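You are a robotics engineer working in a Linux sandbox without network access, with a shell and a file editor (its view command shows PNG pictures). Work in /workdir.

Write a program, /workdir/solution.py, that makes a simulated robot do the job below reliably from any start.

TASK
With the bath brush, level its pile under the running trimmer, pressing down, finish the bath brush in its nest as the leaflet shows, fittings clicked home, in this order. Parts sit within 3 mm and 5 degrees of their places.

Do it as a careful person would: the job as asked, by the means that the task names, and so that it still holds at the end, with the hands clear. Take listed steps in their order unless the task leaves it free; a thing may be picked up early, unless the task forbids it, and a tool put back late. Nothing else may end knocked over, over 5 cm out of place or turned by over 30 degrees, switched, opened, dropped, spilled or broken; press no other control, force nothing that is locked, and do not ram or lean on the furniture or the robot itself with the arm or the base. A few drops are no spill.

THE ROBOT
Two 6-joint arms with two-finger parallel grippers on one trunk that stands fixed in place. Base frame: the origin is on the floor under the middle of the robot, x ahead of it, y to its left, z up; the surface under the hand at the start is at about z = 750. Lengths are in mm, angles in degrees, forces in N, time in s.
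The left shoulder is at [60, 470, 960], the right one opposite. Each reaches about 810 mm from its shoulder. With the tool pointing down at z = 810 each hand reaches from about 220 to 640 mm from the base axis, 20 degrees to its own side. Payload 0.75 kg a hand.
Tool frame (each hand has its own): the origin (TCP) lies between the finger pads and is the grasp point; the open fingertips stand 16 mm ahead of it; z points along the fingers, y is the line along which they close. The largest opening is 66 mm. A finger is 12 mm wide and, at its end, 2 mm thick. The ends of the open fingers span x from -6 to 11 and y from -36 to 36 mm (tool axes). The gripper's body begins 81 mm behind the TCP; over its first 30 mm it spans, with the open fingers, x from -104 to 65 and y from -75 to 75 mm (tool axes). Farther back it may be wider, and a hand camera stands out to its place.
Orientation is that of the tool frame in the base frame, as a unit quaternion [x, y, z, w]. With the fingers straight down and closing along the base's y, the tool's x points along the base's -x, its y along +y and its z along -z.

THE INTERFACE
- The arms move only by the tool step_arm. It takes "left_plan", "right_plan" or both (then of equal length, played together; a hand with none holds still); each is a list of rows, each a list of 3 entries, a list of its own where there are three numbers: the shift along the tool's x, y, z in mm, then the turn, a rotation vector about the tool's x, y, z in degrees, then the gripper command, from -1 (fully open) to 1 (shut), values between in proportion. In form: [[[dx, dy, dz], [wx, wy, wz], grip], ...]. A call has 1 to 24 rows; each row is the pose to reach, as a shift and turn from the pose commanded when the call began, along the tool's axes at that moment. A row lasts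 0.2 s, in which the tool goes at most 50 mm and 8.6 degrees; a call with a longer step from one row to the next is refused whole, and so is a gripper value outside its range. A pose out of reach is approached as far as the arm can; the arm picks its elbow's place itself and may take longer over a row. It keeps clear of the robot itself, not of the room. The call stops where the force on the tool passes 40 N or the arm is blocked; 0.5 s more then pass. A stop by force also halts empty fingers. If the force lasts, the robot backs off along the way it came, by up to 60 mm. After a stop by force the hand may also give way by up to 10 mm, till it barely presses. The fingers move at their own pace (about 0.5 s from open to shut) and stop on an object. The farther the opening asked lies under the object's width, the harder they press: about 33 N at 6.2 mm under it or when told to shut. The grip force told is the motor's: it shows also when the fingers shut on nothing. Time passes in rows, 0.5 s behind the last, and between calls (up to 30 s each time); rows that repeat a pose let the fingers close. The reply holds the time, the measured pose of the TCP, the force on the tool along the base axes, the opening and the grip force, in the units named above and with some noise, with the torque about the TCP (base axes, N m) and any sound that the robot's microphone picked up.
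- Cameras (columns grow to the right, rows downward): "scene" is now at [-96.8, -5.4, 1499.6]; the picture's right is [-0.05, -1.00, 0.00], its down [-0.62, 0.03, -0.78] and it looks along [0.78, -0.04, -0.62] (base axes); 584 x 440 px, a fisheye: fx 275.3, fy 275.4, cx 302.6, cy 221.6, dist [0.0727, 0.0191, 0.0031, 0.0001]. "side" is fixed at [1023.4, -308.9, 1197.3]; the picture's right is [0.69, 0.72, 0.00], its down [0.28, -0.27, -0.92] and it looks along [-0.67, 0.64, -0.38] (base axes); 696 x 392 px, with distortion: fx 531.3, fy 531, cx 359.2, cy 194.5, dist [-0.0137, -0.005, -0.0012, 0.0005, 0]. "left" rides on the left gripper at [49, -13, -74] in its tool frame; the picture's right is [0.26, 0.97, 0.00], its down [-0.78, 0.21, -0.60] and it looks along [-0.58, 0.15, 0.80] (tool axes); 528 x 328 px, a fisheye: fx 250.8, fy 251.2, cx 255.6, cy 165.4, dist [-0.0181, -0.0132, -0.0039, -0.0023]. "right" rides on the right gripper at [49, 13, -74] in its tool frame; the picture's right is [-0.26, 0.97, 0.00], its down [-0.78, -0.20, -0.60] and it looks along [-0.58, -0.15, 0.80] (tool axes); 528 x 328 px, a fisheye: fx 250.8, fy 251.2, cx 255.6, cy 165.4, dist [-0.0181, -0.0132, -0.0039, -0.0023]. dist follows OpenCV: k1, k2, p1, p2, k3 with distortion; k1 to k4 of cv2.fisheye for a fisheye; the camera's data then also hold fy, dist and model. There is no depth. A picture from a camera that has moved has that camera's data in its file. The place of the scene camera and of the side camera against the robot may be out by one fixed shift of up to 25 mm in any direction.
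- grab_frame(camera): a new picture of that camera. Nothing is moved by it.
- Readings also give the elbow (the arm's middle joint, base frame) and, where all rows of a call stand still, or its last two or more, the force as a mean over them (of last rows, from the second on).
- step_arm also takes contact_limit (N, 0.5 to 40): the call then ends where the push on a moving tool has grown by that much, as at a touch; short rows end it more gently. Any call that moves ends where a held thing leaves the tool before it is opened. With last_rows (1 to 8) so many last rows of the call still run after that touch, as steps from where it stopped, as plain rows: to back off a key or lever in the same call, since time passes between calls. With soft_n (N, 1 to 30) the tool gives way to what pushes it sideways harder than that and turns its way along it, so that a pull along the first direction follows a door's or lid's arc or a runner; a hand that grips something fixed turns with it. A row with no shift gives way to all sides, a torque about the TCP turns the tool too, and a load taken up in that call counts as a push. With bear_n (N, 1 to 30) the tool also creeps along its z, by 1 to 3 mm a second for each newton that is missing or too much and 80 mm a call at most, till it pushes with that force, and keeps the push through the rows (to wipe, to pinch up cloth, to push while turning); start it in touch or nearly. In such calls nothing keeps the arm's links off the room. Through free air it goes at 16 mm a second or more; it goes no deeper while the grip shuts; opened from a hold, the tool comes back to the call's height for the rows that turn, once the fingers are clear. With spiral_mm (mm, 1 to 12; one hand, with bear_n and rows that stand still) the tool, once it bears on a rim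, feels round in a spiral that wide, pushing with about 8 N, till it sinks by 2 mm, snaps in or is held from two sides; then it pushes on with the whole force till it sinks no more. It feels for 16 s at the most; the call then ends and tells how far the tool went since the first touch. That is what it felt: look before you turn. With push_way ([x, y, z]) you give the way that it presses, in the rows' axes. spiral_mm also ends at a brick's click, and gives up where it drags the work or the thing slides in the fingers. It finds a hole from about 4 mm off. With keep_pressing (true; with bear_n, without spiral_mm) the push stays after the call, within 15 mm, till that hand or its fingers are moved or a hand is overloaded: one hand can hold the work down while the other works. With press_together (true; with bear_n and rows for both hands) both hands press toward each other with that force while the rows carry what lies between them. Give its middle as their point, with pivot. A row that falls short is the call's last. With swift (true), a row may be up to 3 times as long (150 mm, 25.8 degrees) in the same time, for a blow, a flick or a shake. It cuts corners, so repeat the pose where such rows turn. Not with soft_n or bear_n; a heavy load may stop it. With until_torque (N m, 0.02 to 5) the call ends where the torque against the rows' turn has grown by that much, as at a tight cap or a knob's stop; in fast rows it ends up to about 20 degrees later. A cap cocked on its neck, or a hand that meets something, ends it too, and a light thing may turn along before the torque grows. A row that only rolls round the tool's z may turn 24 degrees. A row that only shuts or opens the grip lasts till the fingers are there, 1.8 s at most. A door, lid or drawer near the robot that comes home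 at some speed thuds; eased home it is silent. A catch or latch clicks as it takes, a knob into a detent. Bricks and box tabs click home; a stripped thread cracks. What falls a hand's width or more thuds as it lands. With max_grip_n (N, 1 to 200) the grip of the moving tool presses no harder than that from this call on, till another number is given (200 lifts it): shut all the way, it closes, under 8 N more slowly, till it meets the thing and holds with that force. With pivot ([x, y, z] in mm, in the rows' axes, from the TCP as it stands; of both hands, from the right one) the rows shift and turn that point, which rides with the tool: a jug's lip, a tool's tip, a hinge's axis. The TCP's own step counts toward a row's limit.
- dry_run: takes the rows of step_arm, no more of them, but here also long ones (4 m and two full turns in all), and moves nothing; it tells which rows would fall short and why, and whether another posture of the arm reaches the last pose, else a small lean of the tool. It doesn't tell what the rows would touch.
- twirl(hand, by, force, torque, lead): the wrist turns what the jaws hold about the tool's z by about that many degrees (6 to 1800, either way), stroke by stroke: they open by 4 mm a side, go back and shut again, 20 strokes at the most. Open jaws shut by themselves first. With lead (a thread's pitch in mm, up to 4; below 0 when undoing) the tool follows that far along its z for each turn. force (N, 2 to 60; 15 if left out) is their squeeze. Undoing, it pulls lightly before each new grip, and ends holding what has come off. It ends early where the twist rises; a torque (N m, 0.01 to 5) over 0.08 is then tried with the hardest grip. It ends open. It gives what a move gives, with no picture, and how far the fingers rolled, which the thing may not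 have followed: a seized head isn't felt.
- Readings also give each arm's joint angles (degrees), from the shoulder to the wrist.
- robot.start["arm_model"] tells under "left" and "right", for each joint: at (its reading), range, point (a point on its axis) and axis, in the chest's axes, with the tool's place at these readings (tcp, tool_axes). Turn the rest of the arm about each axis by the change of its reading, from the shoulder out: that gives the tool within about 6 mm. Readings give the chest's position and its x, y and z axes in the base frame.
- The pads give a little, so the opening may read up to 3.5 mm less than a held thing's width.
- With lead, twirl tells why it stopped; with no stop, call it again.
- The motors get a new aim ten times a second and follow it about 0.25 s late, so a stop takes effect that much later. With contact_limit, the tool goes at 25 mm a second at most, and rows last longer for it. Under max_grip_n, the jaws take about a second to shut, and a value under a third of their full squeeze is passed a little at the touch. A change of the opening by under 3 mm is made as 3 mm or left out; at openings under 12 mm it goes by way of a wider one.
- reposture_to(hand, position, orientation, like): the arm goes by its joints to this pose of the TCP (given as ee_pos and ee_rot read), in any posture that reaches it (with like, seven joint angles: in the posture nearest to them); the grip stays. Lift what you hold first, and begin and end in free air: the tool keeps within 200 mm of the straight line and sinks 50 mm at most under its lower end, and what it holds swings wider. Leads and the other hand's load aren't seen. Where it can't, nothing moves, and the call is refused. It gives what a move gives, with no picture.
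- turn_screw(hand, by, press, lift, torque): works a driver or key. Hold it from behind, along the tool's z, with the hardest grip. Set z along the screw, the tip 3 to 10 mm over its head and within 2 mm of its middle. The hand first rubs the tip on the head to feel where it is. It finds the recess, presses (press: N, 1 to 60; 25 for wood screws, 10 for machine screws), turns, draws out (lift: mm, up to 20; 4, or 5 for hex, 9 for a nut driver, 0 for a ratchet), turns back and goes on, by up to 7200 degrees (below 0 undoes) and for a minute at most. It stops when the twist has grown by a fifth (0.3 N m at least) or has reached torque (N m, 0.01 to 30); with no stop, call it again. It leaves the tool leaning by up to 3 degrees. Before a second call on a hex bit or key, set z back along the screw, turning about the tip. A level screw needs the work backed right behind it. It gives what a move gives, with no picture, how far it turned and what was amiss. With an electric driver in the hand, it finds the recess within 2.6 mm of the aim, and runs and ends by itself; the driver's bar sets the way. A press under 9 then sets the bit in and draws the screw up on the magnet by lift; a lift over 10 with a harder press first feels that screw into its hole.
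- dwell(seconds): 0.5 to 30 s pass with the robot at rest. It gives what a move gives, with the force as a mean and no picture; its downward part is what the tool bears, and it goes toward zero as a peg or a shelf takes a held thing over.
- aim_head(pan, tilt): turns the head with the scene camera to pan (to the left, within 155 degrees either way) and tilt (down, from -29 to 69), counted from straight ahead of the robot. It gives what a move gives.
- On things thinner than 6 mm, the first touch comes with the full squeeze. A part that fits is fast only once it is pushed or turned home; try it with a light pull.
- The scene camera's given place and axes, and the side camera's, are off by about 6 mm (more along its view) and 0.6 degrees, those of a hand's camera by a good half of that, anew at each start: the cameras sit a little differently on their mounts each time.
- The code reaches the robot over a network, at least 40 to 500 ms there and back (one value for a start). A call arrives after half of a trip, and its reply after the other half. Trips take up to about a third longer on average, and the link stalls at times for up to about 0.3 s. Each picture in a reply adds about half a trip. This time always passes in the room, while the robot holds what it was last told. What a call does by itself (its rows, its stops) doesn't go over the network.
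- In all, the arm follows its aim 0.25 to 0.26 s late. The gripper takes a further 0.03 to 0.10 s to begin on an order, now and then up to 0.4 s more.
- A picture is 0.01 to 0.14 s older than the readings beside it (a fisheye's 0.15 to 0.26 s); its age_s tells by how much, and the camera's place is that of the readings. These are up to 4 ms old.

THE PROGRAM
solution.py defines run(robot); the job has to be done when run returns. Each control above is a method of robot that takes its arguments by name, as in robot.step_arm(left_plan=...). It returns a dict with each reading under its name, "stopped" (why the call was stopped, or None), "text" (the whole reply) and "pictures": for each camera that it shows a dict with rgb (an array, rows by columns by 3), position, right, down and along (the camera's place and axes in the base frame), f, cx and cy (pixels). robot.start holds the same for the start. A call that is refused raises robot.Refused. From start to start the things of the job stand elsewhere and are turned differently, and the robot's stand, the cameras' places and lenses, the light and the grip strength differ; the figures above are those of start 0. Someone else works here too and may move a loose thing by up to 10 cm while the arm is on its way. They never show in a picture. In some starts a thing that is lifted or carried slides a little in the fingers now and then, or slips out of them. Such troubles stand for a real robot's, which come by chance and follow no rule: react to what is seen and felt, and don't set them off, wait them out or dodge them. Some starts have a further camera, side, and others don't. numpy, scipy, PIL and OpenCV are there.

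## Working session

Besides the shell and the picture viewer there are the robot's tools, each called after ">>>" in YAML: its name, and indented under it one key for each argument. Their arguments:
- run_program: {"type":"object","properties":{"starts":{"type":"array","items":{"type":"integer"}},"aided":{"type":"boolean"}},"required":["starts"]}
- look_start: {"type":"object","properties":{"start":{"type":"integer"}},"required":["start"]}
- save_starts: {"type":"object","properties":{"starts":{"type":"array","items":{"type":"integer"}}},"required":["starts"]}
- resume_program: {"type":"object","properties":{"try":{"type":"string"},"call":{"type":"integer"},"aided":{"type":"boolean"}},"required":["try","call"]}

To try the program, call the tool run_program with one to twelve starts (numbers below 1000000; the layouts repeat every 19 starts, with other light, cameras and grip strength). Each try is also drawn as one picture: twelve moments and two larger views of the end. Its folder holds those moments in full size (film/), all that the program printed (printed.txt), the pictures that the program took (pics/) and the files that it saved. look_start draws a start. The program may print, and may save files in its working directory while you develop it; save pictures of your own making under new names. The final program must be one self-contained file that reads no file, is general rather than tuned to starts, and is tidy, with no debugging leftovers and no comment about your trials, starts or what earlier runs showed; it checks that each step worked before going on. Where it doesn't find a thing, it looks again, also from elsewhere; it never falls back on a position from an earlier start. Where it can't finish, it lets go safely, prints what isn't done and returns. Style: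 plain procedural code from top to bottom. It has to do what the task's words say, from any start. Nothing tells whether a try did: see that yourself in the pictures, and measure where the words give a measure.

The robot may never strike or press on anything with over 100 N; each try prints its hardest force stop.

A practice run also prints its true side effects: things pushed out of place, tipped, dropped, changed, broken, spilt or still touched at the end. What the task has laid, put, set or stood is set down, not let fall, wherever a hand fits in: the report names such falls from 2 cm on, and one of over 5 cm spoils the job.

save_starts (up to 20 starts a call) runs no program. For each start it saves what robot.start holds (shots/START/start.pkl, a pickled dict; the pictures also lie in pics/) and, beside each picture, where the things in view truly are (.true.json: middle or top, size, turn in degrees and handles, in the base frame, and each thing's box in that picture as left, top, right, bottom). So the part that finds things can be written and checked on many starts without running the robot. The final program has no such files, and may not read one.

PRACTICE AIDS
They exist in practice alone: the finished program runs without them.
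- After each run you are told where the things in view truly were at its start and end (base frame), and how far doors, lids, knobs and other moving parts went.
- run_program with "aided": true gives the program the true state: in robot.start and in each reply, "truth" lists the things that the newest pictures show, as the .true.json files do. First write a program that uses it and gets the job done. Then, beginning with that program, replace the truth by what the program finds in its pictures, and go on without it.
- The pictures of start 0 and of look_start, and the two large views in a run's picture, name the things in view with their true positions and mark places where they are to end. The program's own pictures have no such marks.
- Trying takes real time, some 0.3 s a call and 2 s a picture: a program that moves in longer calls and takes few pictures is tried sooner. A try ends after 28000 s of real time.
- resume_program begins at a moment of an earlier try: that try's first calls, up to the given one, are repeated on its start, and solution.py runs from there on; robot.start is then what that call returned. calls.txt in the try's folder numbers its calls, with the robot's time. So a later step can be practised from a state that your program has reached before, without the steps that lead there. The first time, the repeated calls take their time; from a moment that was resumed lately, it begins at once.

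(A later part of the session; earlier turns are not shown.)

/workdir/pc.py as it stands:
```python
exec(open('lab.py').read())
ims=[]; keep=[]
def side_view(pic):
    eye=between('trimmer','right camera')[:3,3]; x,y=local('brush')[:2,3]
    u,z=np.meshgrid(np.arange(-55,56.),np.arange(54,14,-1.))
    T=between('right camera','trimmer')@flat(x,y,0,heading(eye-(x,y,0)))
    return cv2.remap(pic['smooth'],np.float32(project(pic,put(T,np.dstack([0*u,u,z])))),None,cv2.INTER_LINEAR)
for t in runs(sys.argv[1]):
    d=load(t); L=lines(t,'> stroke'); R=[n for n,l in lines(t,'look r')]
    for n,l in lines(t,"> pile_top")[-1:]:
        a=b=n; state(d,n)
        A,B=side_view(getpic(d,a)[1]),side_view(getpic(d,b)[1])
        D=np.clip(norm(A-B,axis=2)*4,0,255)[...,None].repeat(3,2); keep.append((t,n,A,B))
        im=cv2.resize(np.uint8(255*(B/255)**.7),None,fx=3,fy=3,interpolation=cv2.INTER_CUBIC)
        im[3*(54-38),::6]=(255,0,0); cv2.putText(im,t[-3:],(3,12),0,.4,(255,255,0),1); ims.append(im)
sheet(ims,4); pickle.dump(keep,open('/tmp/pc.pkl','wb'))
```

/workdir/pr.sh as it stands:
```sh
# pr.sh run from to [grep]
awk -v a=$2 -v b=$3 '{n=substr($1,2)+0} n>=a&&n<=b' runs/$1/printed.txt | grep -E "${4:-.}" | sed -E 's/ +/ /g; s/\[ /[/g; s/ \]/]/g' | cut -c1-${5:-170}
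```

View /tmp/m.jpg

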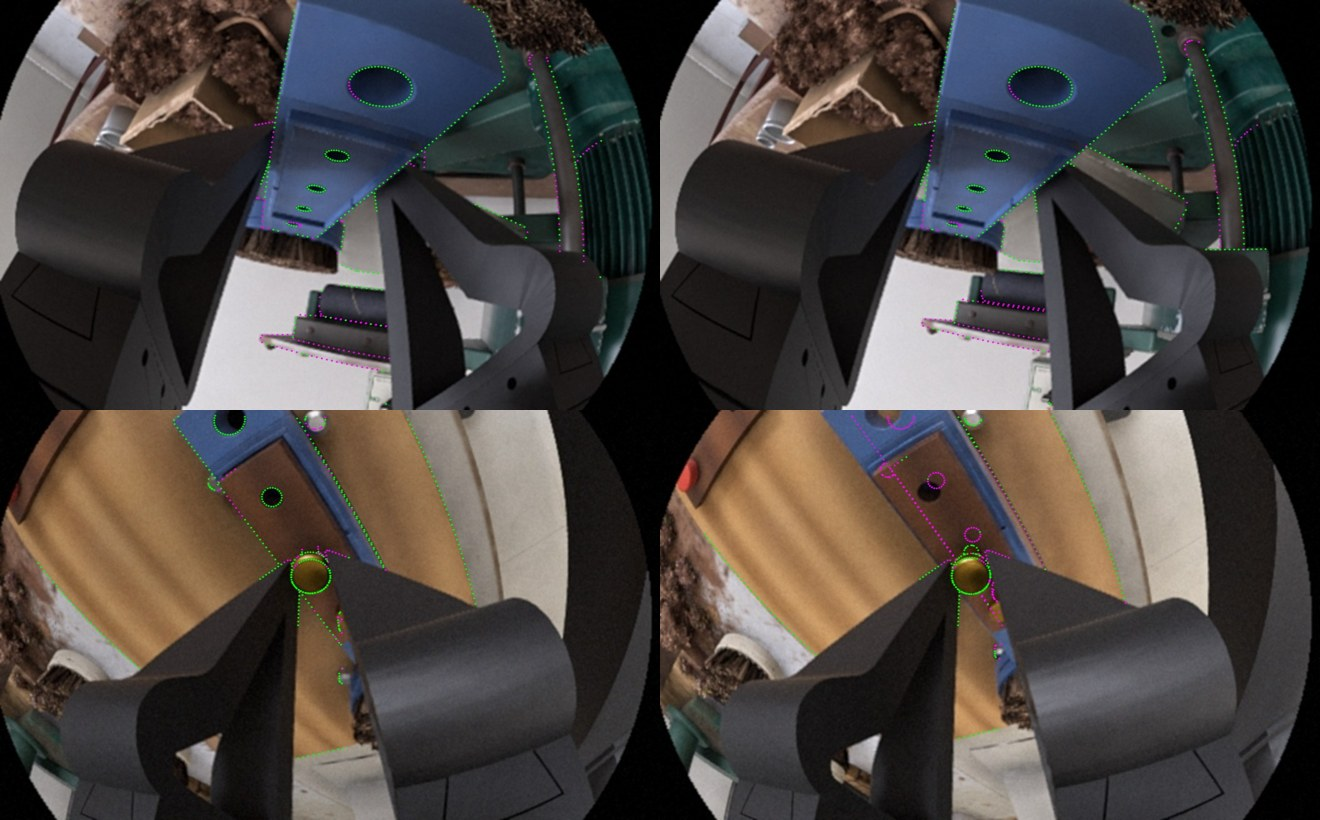

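```bash
cd /workdir; sed -i 's/for n,l in (L\[0\],L\[-1\]):/for n,l in lines(t,"> pile_top")[-1:]:/; s/a,b=\[r for r in R if r<n\]\[-2:\]; state(d,n)/a=b=n; state(d,n)/; s/np.hstack(\[255\*(A\/255)\*\*.7,255\*(B\/255)\*\*.7,D\])/255*(B\/255)**.7/; s/fx=2,fy=2/fx=3,fy=3/; s/im\[2\*(54-38)/im[3*(54-38)/; s/sheet(ims,2)/sheet(ims,4)/' pc.py && python pc.py 061; n=$(grep -m1 'choose eyelet' runs/061_start303/printed.txt | sed -E 's/^\[([0-9]+).*/\1/'); bash pr.sh 061_start303 $n $((n+62)) 'choose|> (take|rock|sink)|  at' 125 | head -34
```

```text
[355 525s] > choose eyelet left tilt 16 [48. 55. 53. -2. 59. 2.] [45. 25. 111. 14. 34. -44.]
[362 536s] > take left eyelet in hand [1.1 0.2 16.6 1.8 -14.9 14.9] w 16.6 TRUE [469 13 778] yaw -90.0 tilt 0 est-true [3.2 -
[366 543s] at [-0.5 -0.6 30.9 0. 0.9 0.2] TRUE [343 144 809] yaw -120.0 tilt 1 est
[368 547s] at [-1.7 -0.6 24.2 -5.1 18.5 0.] TRUE [344 142 802] yaw -122.0 tilt 20 es
[369 553s] > rock_in eyelet [0. 0. 0. 1.] in by 0.6 [3.8 -1.4 16.7 0.1 -0.4 -0.3] [1 -3 11] TRUE [342 141 795] yaw -121.0 til
[370 553s] at [0.6 -1.9 16.9 -0.8 1. -0.5] TRUE [342 141 795] yaw -121.0 tilt 1 est
[372 555s] at [0.5 -2.6 30.4 -0.7 0.7 -0.4] TRUE [341 141 809] yaw -121.0 tilt 1 est
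[374 559s] at [2.2 -2.9 24.8 -19.5 -5.7 0.4] TRUE [344 140 803] yaw -118.0 tilt 21 es
[375 565s] > rock_in eyelet [0. 1. 0. 1.] in by 0.9 [-1.9 2.2 16.4 0.2 -0. 0.] [2 1 11] TRUE [345 144 795] yaw -121.0 tilt 1 
[376 565s] at [-0.7 1. 16.6 -0.7 2.1 -0.4] TRUE [345 144 795] yaw -121.0 tilt 1 est
[378 568s] at [-0.9 0.7 30.6 -0.3 1.4 -0.4] TRUE [345 145 809] yaw -121.0 tilt 2 est
[380 573s] at [-1.8 1.5 23.8 19. 5.6 -0.3] TRUE [342 145 801] yaw -119.0 tilt 20 es
[381 579s] > rock_in eyelet [1. 1. 0. 1.] in by 0.6 [1.5 -0.5 16.7 -0.1 -0.1 -0.3] [-7 4 10] TRUE [343 144 795] yaw -121.0 ti
[382 579s] at [-0.2 -0.1 16.5 -1. 1.6 -0.1] TRUE [343 144 795] yaw -121.0 tilt 2 est
[384 581s] at [0.8 1. 15.9 -1.4 4.2 0.3] TRUE [345 142 795] yaw -120.0 tilt 5 est
[386 586s] at [0.7 1.7 15.2 -1.1 9.4 0.5] TRUE [346 142 794] yaw -121.0 tilt 11 es
[388 591s] at [1.3 4. 16.2 0.6 0.3 0.4] TRUE [347 142 795] yaw -121.0 tilt 1 est
[388 591s] > sink eyelet in by 1.1 [1.3 4. 16.2 0.6 0.3 0.4] [4 -3 2] TRUE [347 142 795] yaw -121.0 tilt 1 est-true [4.6 -3.6
[390 594s] at [2.5 1.8 30. 0.2 0.5 0.1] TRUE [345 141 809] yaw -121.0 tilt 1 est
[392 600s] at [-1.9 -1.3 23.9 -5.7 19.8 -0.3] TRUE [343 141 802] yaw -123.0 tilt 21 es
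[393 606s] > rock_in eyelet [1. 1. 0. 2.] in by 0.9 [3.2 -3. 16.4 -0.4 0.5 -1.3] [-2 -2 7] TRUE [340 142 795] yaw -122.0 tilt
[394 606s] at [0.5 -2.8 16.1 -0.1 -0.1 -1.2] TRUE [340 142 795] yaw -122.0 tilt 1 est
[396 610s] at [0.5 -2.6 31.4 0.2 0.4 -1.] TRUE [341 141 811] yaw -122.0 tilt 1 est
[398 613s] at [1.2 -1.3 25.7 -20. -4.8 -0.1] TRUE [346 142 804] yaw -119.0 tilt 22 es
[399 619s] > rock_in eyelet [1. 2. 0. 2.] in by 0.7 [-2. 3.3 16.6 0. 0.4 -0.1] [0 3 10] TRUE [347 145 795] yaw -122.0 tilt 1 
[400 619s] at [-1.5 3. 16.3 0.5 -0.4 0.] TRUE [347 145 795] yaw -122.0 tilt 1 est
[402 622s] at [-1.2 2.3 32. 0.2 -0.2 -0.2] TRUE [346 145 811] yaw -122.0 tilt 1 est
[404 629s] at [-2.9 -1.5 24.3 -5.9 19.8 -0.2] TRUE [344 142 803] yaw -123.0 tilt 21 es
[405 634s] > rock_in eyelet [1. 2. 0. 3.] in by 0.8 [1.9 -4.1 16.5 -0.1 0.2 -1.4] [-2 -2 9] TRUE [340 141 795] yaw -123.0 til
[406 634s] at [1.1 -3.6 16.3 0.2 -0.4 -1.3] TRUE [340 141 795] yaw -123.0 tilt 1 est
[408 638s] at [0.8 -3.8 32. 0.3 0.4 -0.8] TRUE [340 141 811] yaw -123.0 tilt 1 est
[410 642s] at [2.8 -2.3 25.5 -19.9 -5. -0.4] TRUE [346 141 804] yaw -120.0 tilt 22 es
[411 648s] > rock_in eyelet [1. 3. 0. 3.] in by 5.1 [-1.4 -0.7 12.2 -0.1 0.8 -0.9] [2 -2 1] TRUE [343 144 791] yaw -122.0 til
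[412 648s] at [-0.6 0.3 12.5 0.2 -0.7 -0.8] TRUE [343 144 791] yaw -122.0 tilt 1 est
```

View /tmp/m.jpg

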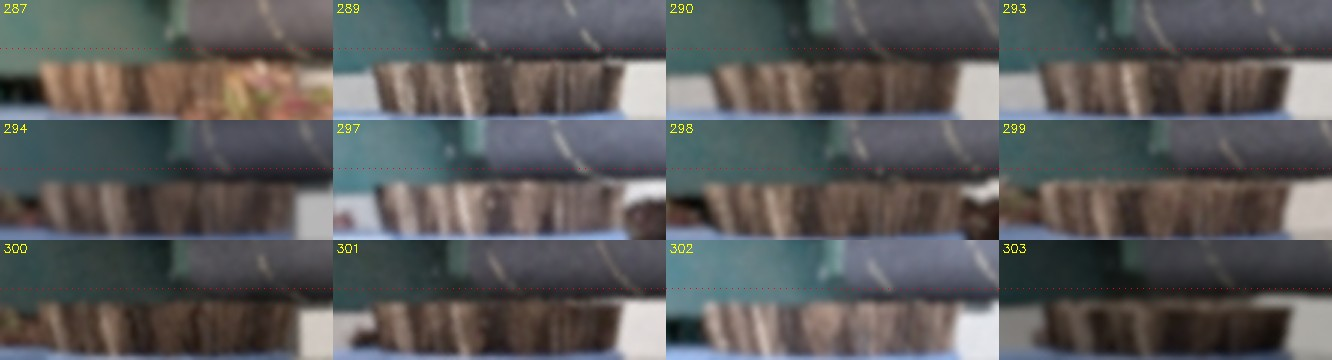

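```bash
cd /workdir && wc -l src/*.py && cat src/p3*.py
```

```text
  110 src/dev.py
  213 src/p1_shapes.py
  311 src/p2_see.py
  309 src/p3_move.py
   81 src/p4_start.py
  562 src/p5_job.py
  109 src/p6_run.py
 1695 total
# ---------------------------------------------------------------- the arms

UPPER, FORE, WRIST, KINK = 305.85, 300.0, 199.7, 11.23
LOW = np.array([-170, -95, 19, -80, -60, -165.0])
HIGH = np.array([170, 70, 160, 80, 122, 165.0])
STIFF = np.array([43, 265, 227, 10.6, 37, 10.4]) * 1000 * RAD  # N mm for each degree off the command
STICK = np.array([0.31, 0.5, 0.46, 0.14, 0.11, 0.3])  # degrees that friction holds a joint back
TIPS = np.array([4.7, 0, 13.6])  # from the TCP to the middle of the fingertips, the origin of a hand


def arm(h, q):
    """The tool in the axes of the shoulder, for one set of joint angles or many."""
    q, s = np.moveaxis(q, -1, 0), SIDE[h]
    return (turn('ZY', s * q[0], q[1] + KINK) @ up(UPPER) @ turn('Y', q[2] - KINK) @ up(FORE)
            @ turn('ZYZ', s * q[3], q[4], s * q[5]) @ up(WRIST))


def jacobian(h, q):
    return np.array([gap(T) for T in inv(arm(h, q)) @ arm(h, q + np.eye(6) / 100)]).T * 100


def misreading(h):
    return S['x'][S['nodes'][h + ' joints']['at']]


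def hand_at(h, q):
    """Where the hand truly is when its joints read q."""
    return world(h + ' shoulder') @ arm(h, q + misreading(h)) @ between(h + ' joints', h)


def posture(h, T):
    """The joint angles that bring the tool to T, in the axes of the shoulder, or near it."""
    x, y, z = np.moveaxis(T[..., :3, 3] - WRIST * T[..., :3, 2], -1, 0)
    stretched = (UPPER + FORE) * np.cos((LOW[2] + misreading(h)[2] - KINK) * RAD / 2)
    d = np.clip(np.sqrt(x * x + y * y + z * z), 10, stretched)
    waist, slope = heading((x, y)), heading((z, np.hypot(x, y)))
    u = np.arccos((UPPER ** 2 + d * d - FORE ** 2) / (2 * UPPER * d)) / RAD
    f = np.arccos((FORE ** 2 + d * d - UPPER ** 2) / (2 * FORE * d)) / RAD
    M, s = inv(turn('ZY', waist, slope + f)) @ T, SIDE[h]
    # A nearly straight wrist does not swing sideways; the waist makes up for that.
    a, b = M[..., 0, 2], M[..., 1, 2]
    roll = heading((a * a + 0.03 * np.exp(-25 * (a * a + b * b)), a * b))
    M = turn('Z', -roll) @ M
    waist = waist + heading((norm(T[..., :2, 3], axis=-1), WRIST * M[..., 1, 2]))
    q = [s * waist, slope - u - KINK, u + f + KINK, s * roll,
         heading((M[..., 2, 2], M[..., 0, 2])), s * heading((M[..., 1, 1], M[..., 1, 0]))]
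    return np.stack(q, -1)


def joints_for(h, T):
    """What the joints have to read for the hand to be truly at T (one pose or many)."""
    T = inv(world(h + ' shoulder')) @ T @ between(h, h + ' joints')
    T[..., 3] += (T - arm(h, posture(h, T)))[..., 3]
    return posture(h, T) - misreading(h)


def strain(q):
    """By how many degrees the joints lie outside their working range."""
    return (np.maximum(LOW - q, 0) + np.maximum(q - HIGH, 0)).sum(-1)


def shortfall(h, q, T):
    """By how much the joint angles q miss the pose T or their working range."""
    return strain(q) + norm((hand_at(h, q) - T)[..., :3, :] * (20, 20, 20, 1), axis=(-2, -1))


def give(h, q, force, point=TIPS):
    """How far the joints yield to a force (room axes) at a point of the tool."""
    f = arm(h, q + misreading(h))[:3, :3].T @ force
    return np.r_[f / RAD, np.cross(point, f)] @ jacobian(h, q + misreading(h)) / STIFF


def sag(h, q):
    """How far the joints yield to the weight of the arm and its load."""
    upper, fore = np.sin((q[1] + KINK) * RAD), np.sin((q[1] + q[2]) * RAD)
    own = np.array([0, 0.85 * upper + 0.25 * fore, 0.3 * fore, 0, 0, 0]) + give(h, q, (0, 0, -3), (-15, 0, -90))
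    if held(h) == 'brush':
        return own + give(h, q, (0, 0, -1.2), put(between(h + ' joints', 'brush'), (55, 0, 10)))
    return own


def command(h, q, way=0, force=(0, 0, 0)):
    """The command under which the joints, moving that way, come to read q and the fingertips push with a force."""
    bent = sag(h, q)
    friction = np.maximum(STICK, bent * (0, 0.65, 0, 0, 0, 0))
    return q - bent - S['lag'][h] + friction * way + give(h, q, force)


def note_pose(h, T, q):
    """Take over a reading of the tool's pose; it is finer than the joints' own readings q."""
    J, w = jacobian(h, q), np.array([1, 1, 1, 0.3, 0.3, 0.3])
    miss = gap(inv(S['nodes'][h + ' shoulder']['T'] @ arm(h, q)) @ T)
    q = q + np.linalg.solve(J.T * w @ J + 0.02 * np.eye(6), J.T * w @ miss)
    keep = np.exp(-norm(q - S['q'].get(h, q)) / 60 - 0.01)
    doubt(h, np.sqrt(1 - keep ** 2) * np.array([1, 1, 1, 0.25, 0.25, 0.25]), keep)
    S['q'][h] = q


def listen(reply):
    heard = reply['text'].partition('heard')[2].partition('\n')[0]
    S['clicked'] |= 'snap' in heard or 'click' in heard


def note(reply):
    S['reply'] = reply
    listen(reply)
    for h in HANDS:
        T = frame(reply[h + '_ee_pos'], Rot.from_quat(reply[h + '_ee_rot']).as_matrix())
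        note_pose(h, T, np.delete(reply[h + '_joint angles'], 2))
        for sign, side in (('-', -1), ('+', 1)):
            place(f'{h} finger {sign}', h, flat(y=side * width(h) / 2), (0.1, 0.4, 0.1, 0.2, 0.1, 0.1))


def width(h):
    return S['reply'][h + '_width']


def held(h):
    return next((name for name in LAID_OUT if S['nodes'].get(name, {}).get('parent') == h), None)


def play(h, commands):
    """Send joint commands, one for each row. False if the arm was stopped."""
    aims = [S['aim'][h]]
    for q in commands:
        step = gap(inv(arm(h, aims[-1])) @ arm(h, q))
        cuts = int(max(norm(step[:3]) / 48, norm(step[3:]) / 8.3, abs(q - aims[-1]).max() / 12))
        aims += list(np.linspace(aims[-1], q, cuts + 2)[1:])
    for i in range(0, len(aims) - 1, 24):
        poses = arm(h, np.array(aims[i:i + 25]))
        rows = [[d[:3].tolist(), d[3:].tolist(), S['grip'][h]] for d in map(gap, inv(poses[0]) @ poses[1:])]
        note(S['robot'].step_arm(**{h + '_plan': rows}))
        if S['reply']['stopped'] or 'out of reach' in S['reply']['text']:
            S['aim'][h] = S['q'][h]
            S['adrift'].add(h)
            return False
    S['aim'][h] = aims[-1]
    return True


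def anchor(h):
    """Rows count from the last command, which a stop changes: set it anew, in free air."""
    if h in S['adrift']:
        S['adrift'].remove(h)
        S['aim'][h] = command(h, S['q'][h])
        T = S['nodes'][h + ' shoulder']['T'] @ arm(h, S['aim'][h])
        note(S['robot'].reposture_to(hand=h, position=T[:3, 3].tolist(), like=list(S['reply'][h + '_joint angles']),
                                     orientation=Rot.from_matrix(T[:3, :3]).as_quat().tolist()))


def paced(h, path, speed):
    """A joint path cut into rows that start and end softly; speed is a share of the fastest."""
    T = arm(h, path)
    turned = Rot.from_matrix((inv(T[:-1]) @ T[1:])[:, :3, :3]).magnitude() / RAD
    step = np.max([norm(np.diff(T[:, :3, 3], axis=0), axis=1) / 42, turned / 7.5,
                   abs(np.diff(path, axis=0)).max(1) / 9], axis=0)
    done = np.r_[0, np.cumsum(step / speed + 1e-6)]
    pace = np.ones(1) if done[-1] < 0.5 else np.r_[0.5, np.ones(int(done[-1] - 0.25)), 0.55, 0.2]
    at = np.cumsum(pace) / pace.sum() * done[-1]
    return np.stack([np.interp(at, done, joint) for joint in path.T], 1)


def follow(h, rows, forces):
    """Make the joints read these rows, while the fingertips push with these forces (room axes)."""
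    last, way, commands = S['q'][h], np.zeros(6), []
    for q, force in zip(rows, forces):
        pull = q + give(h, q, force)
        moved = abs(pull - last) > 0.05
        way, last = np.where(moved, np.sign(pull - last), way), np.where(moved, pull, last)
        commands.append(command(h, q, way, force))
    return play(h, commands + commands[-1:])


def drive(h, path, speed=1.0, push=(0, 0, 0), learn=0.0):
    """Go along a joint path. In free air, the share learn of the miss goes to correct later commands."""
    rows = paced(h, np.vstack([S['q'][h], path]), speed)
    S['lag'][h] *= np.exp(-abs(rows[-1] - S['q'][h]) / 150)
    free = follow(h, rows, [push] * len(rows))
    if free:
        S['lag'][h] += learn * np.clip(S['q'][h] - rows[-1], -0.8, 0.8)
    return free


def through(h, poses):
    """The joint path through poses that lie close together."""
    path = joints_for(h, poses)
    jump = abs(np.diff(path, axis=0, prepend=[S['q'][h]])).max()
    if jump > 90 or shortfall(h, path, poses).max() > strain(S['q'][h]) + 20:
        raise Trouble(f'the {h} arm cannot reach')
    return path


def line(h, *poses):
    """The joint path that takes the hand straight from pose to pose."""
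    legs = zip((world(h),) + poses, poses)
    return through(h, np.array([a @ nudge(gap(inv(a) @ b) * t) for a, b in legs for t in np.linspace(0.1, 1, 10)]))


def settle(h, T, within, tries=3):
    """Correct the hand till it stands at T."""
    for _ in range(tries):
        path = line(h, T)
        miss = gap(inv(hand_at(h, path[-1])) @ world(h))
        if norm(miss * (1, 1, 1, 0.4, 0.4, 0.6)) < within or not drive(h, path, 0.3, learn=0.15):
            break


def lift(h, by):
    drive(h, line(h, up(by) @ world(h)), 0.1 if held(h) else 0.4)
    anchor(h)


def jaws(h, opening):
    """Open or shut the fingers, with no push left on the arm."""
    S['grip'][h] = float(np.clip(1 - opening / 33, -1, 1))
    play(h, [command(h, S['q'][h])] * 3)


# ---------------------------------------------------------------- keeping clear

FINGER_BALLS = np.array([[2.5, 1, -3, 3], [-2.5, 1, -3, 3], [4, 3, -13, 4], [-5, 3, -13, 4], [5, 7, -25, 6],
                         [-8, 6, -25, 6], [6, 11, -39, 8], [-11, 9, -39, 8], [8, 15, -56, 12], [-15, 13, -56, 11],
                         [11, 15, -70, 13], [-17, 15, -70, 13], [-2, 15, -87, 20]])
BODY_BALLS = np.array([[-4, y, -110, 23] for y in (-58, -30, 0, 30, 58)] + [[-6, 0, z, 30] for z in (-143, -178)]
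                      + [[-87, 0, -117, 31], [-54, 0, -138, 22], [-19, -66, -104, 11], [-19, 66, -104, 11]], float)
PART_BALLS = {'brush': [[x, y, z, 14] for z in (14, 33) for x, y, _ in ring(31, 0, n=8)]
                       + [[x, y, 9, 9] for x in range(57, 196, 26) for y in (-8, 8)],
              'grip': [[x, y, 5.5, 5.5] for x in (-36, 0, 36) for y in (-7, 7)]}


def obstacles(without=None, above=0):
    """The faces of all bulk in the room that reaches above a level, ten for each body."""
    bodies = []
    for name in ['room'] + S['shown']:
        if name != without and not any(rides_on(name, h) for h in HANDS):
            T = world(name)
            bodies += [np.resize(part['planes'], (10, 4)) @ inv(T) for part in BULK[kind(name)]
                       if put(T, part['v'])[:, 2].max() > above]
    return np.float32(bodies).transpose(1, 0, 2)


def hand_balls(h, opening, name=None, T=None):
    """Balls (x, y, z, radius) that fill the hand, and the part that it holds at T."""
    one = FINGER_BALLS + (0, opening / 2, 0, 0)
    balls = [BODY_BALLS, one, one * (1, -1, 1, 1), [[47, 14 * SIDE[h], -97, 14]]]
    if name:
        part = np.array(PART_BALLS.get(name, [[0, 0, 4, 4]]), float)
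        balls.append(np.c_[put(T, part[:, :3]), part[:, 3]])
    return np.vstack(balls)


def room_round(T, balls, faces):
    """The least room round the balls, for each of many poses."""
    P = np.float32((T @ np.c_[balls[:, :3], np.ones(len(balls))].T).transpose(1, 0, 2).reshape(4, -1))
    outside = faces[0] @ P
    for face in faces[1:]:
        np.maximum(outside, face @ P, out=outside)
    return (outside.min(0).reshape(len(T), -1) - balls[:, 3]).min(1)


def clearance(h, q, balls, faces):
    """The least room round the hand and the forearm, for each of many sets of joint angles."""
    waist, shoulder, elbow = (q + misreading(h)).T[:3]
    forearm = (world(h + ' shoulder') @ turn('ZY', SIDE[h] * waist, shoulder + KINK) @ up(UPPER)
               @ turn('Y', elbow - KINK))
    along = np.array([[0, y, z, 21 if z else 32] for z in range(0, 301, 30) for y in (-14, 14)])
    return np.minimum(room_round(hand_at(h, q), balls, faces), room_round(forearm, along, faces))


def route(h, start, goal):
    """A joint path, bent as far as is needed to keep clear of the room."""
    name, t = held(h), np.linspace(0, 1, 25)
    opening = max(width(h), 33 * (1 - S['grip'][h]))
    balls, faces = hand_balls(h, opening, name, name and local(name)), obstacles()
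    straight = np.linspace(start, goal, len(t))
    waves = np.sin(np.pi * np.outer(t, (1, 2, 3))) / (1, 2, 3)
    ends = clearance(h, straight[[0, -1]], balls, faces)
    climb = min(150, norm(goal - start))
    wanted = np.minimum(25, np.minimum(ends[0] + climb * t, ends[1] + climb * (1 - t)) - 2)
    bends = np.zeros((1, 3, 6))
    for k in range(20):
        paths = straight + waves @ bends
        short = np.maximum(wanted - clearance(h, paths.reshape(-1, 6), balls, faces).reshape(-1, len(t)), 0)
        cost = norm(np.diff(paths, axis=1), axis=2).sum(1) + (short ** 2).sum(1) / 3 + 10 * strain(paths).sum(1)
        cost += norm(np.diff(arm(h, paths)[..., :3, 3], axis=1), axis=2).sum(1) / 3
        order = np.argsort(cost)[:5]
        if short[order[0]].max() < 5 and (k == 0 or k > 4):
            break
        fresh = S['rng'].normal(size=(45, 3, 6)) * (1, 1, 1, 0, 1, 0.5) * (2 + climb / 12) * 0.88 ** k
        bends = np.vstack([bends[order], S['rng'].choice(bends[order], 45) + fresh])
    if (wanted - short[order[0]]).min() < min(3, ends.min() - 5):
        raise Trouble(f'no free way for the {h} arm')
    return paths[order[0]]


def travel(h, T, speed=1.0):
    """Go to a pose through free air."""
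    goal = joints_for(h, T)
    if shortfall(h, goal, T) > 20:
        raise Trouble(f'the {h} arm cannot reach')
    for _ in range(3):
        anchor(h)
        if drive(h, route(h, S['q'][h], goal), speed, learn=0.15):
            return
        if 'out of reach' not in S['reply']['text']:
            break
    raise Trouble(f'the {h} arm was stopped on its way')
```

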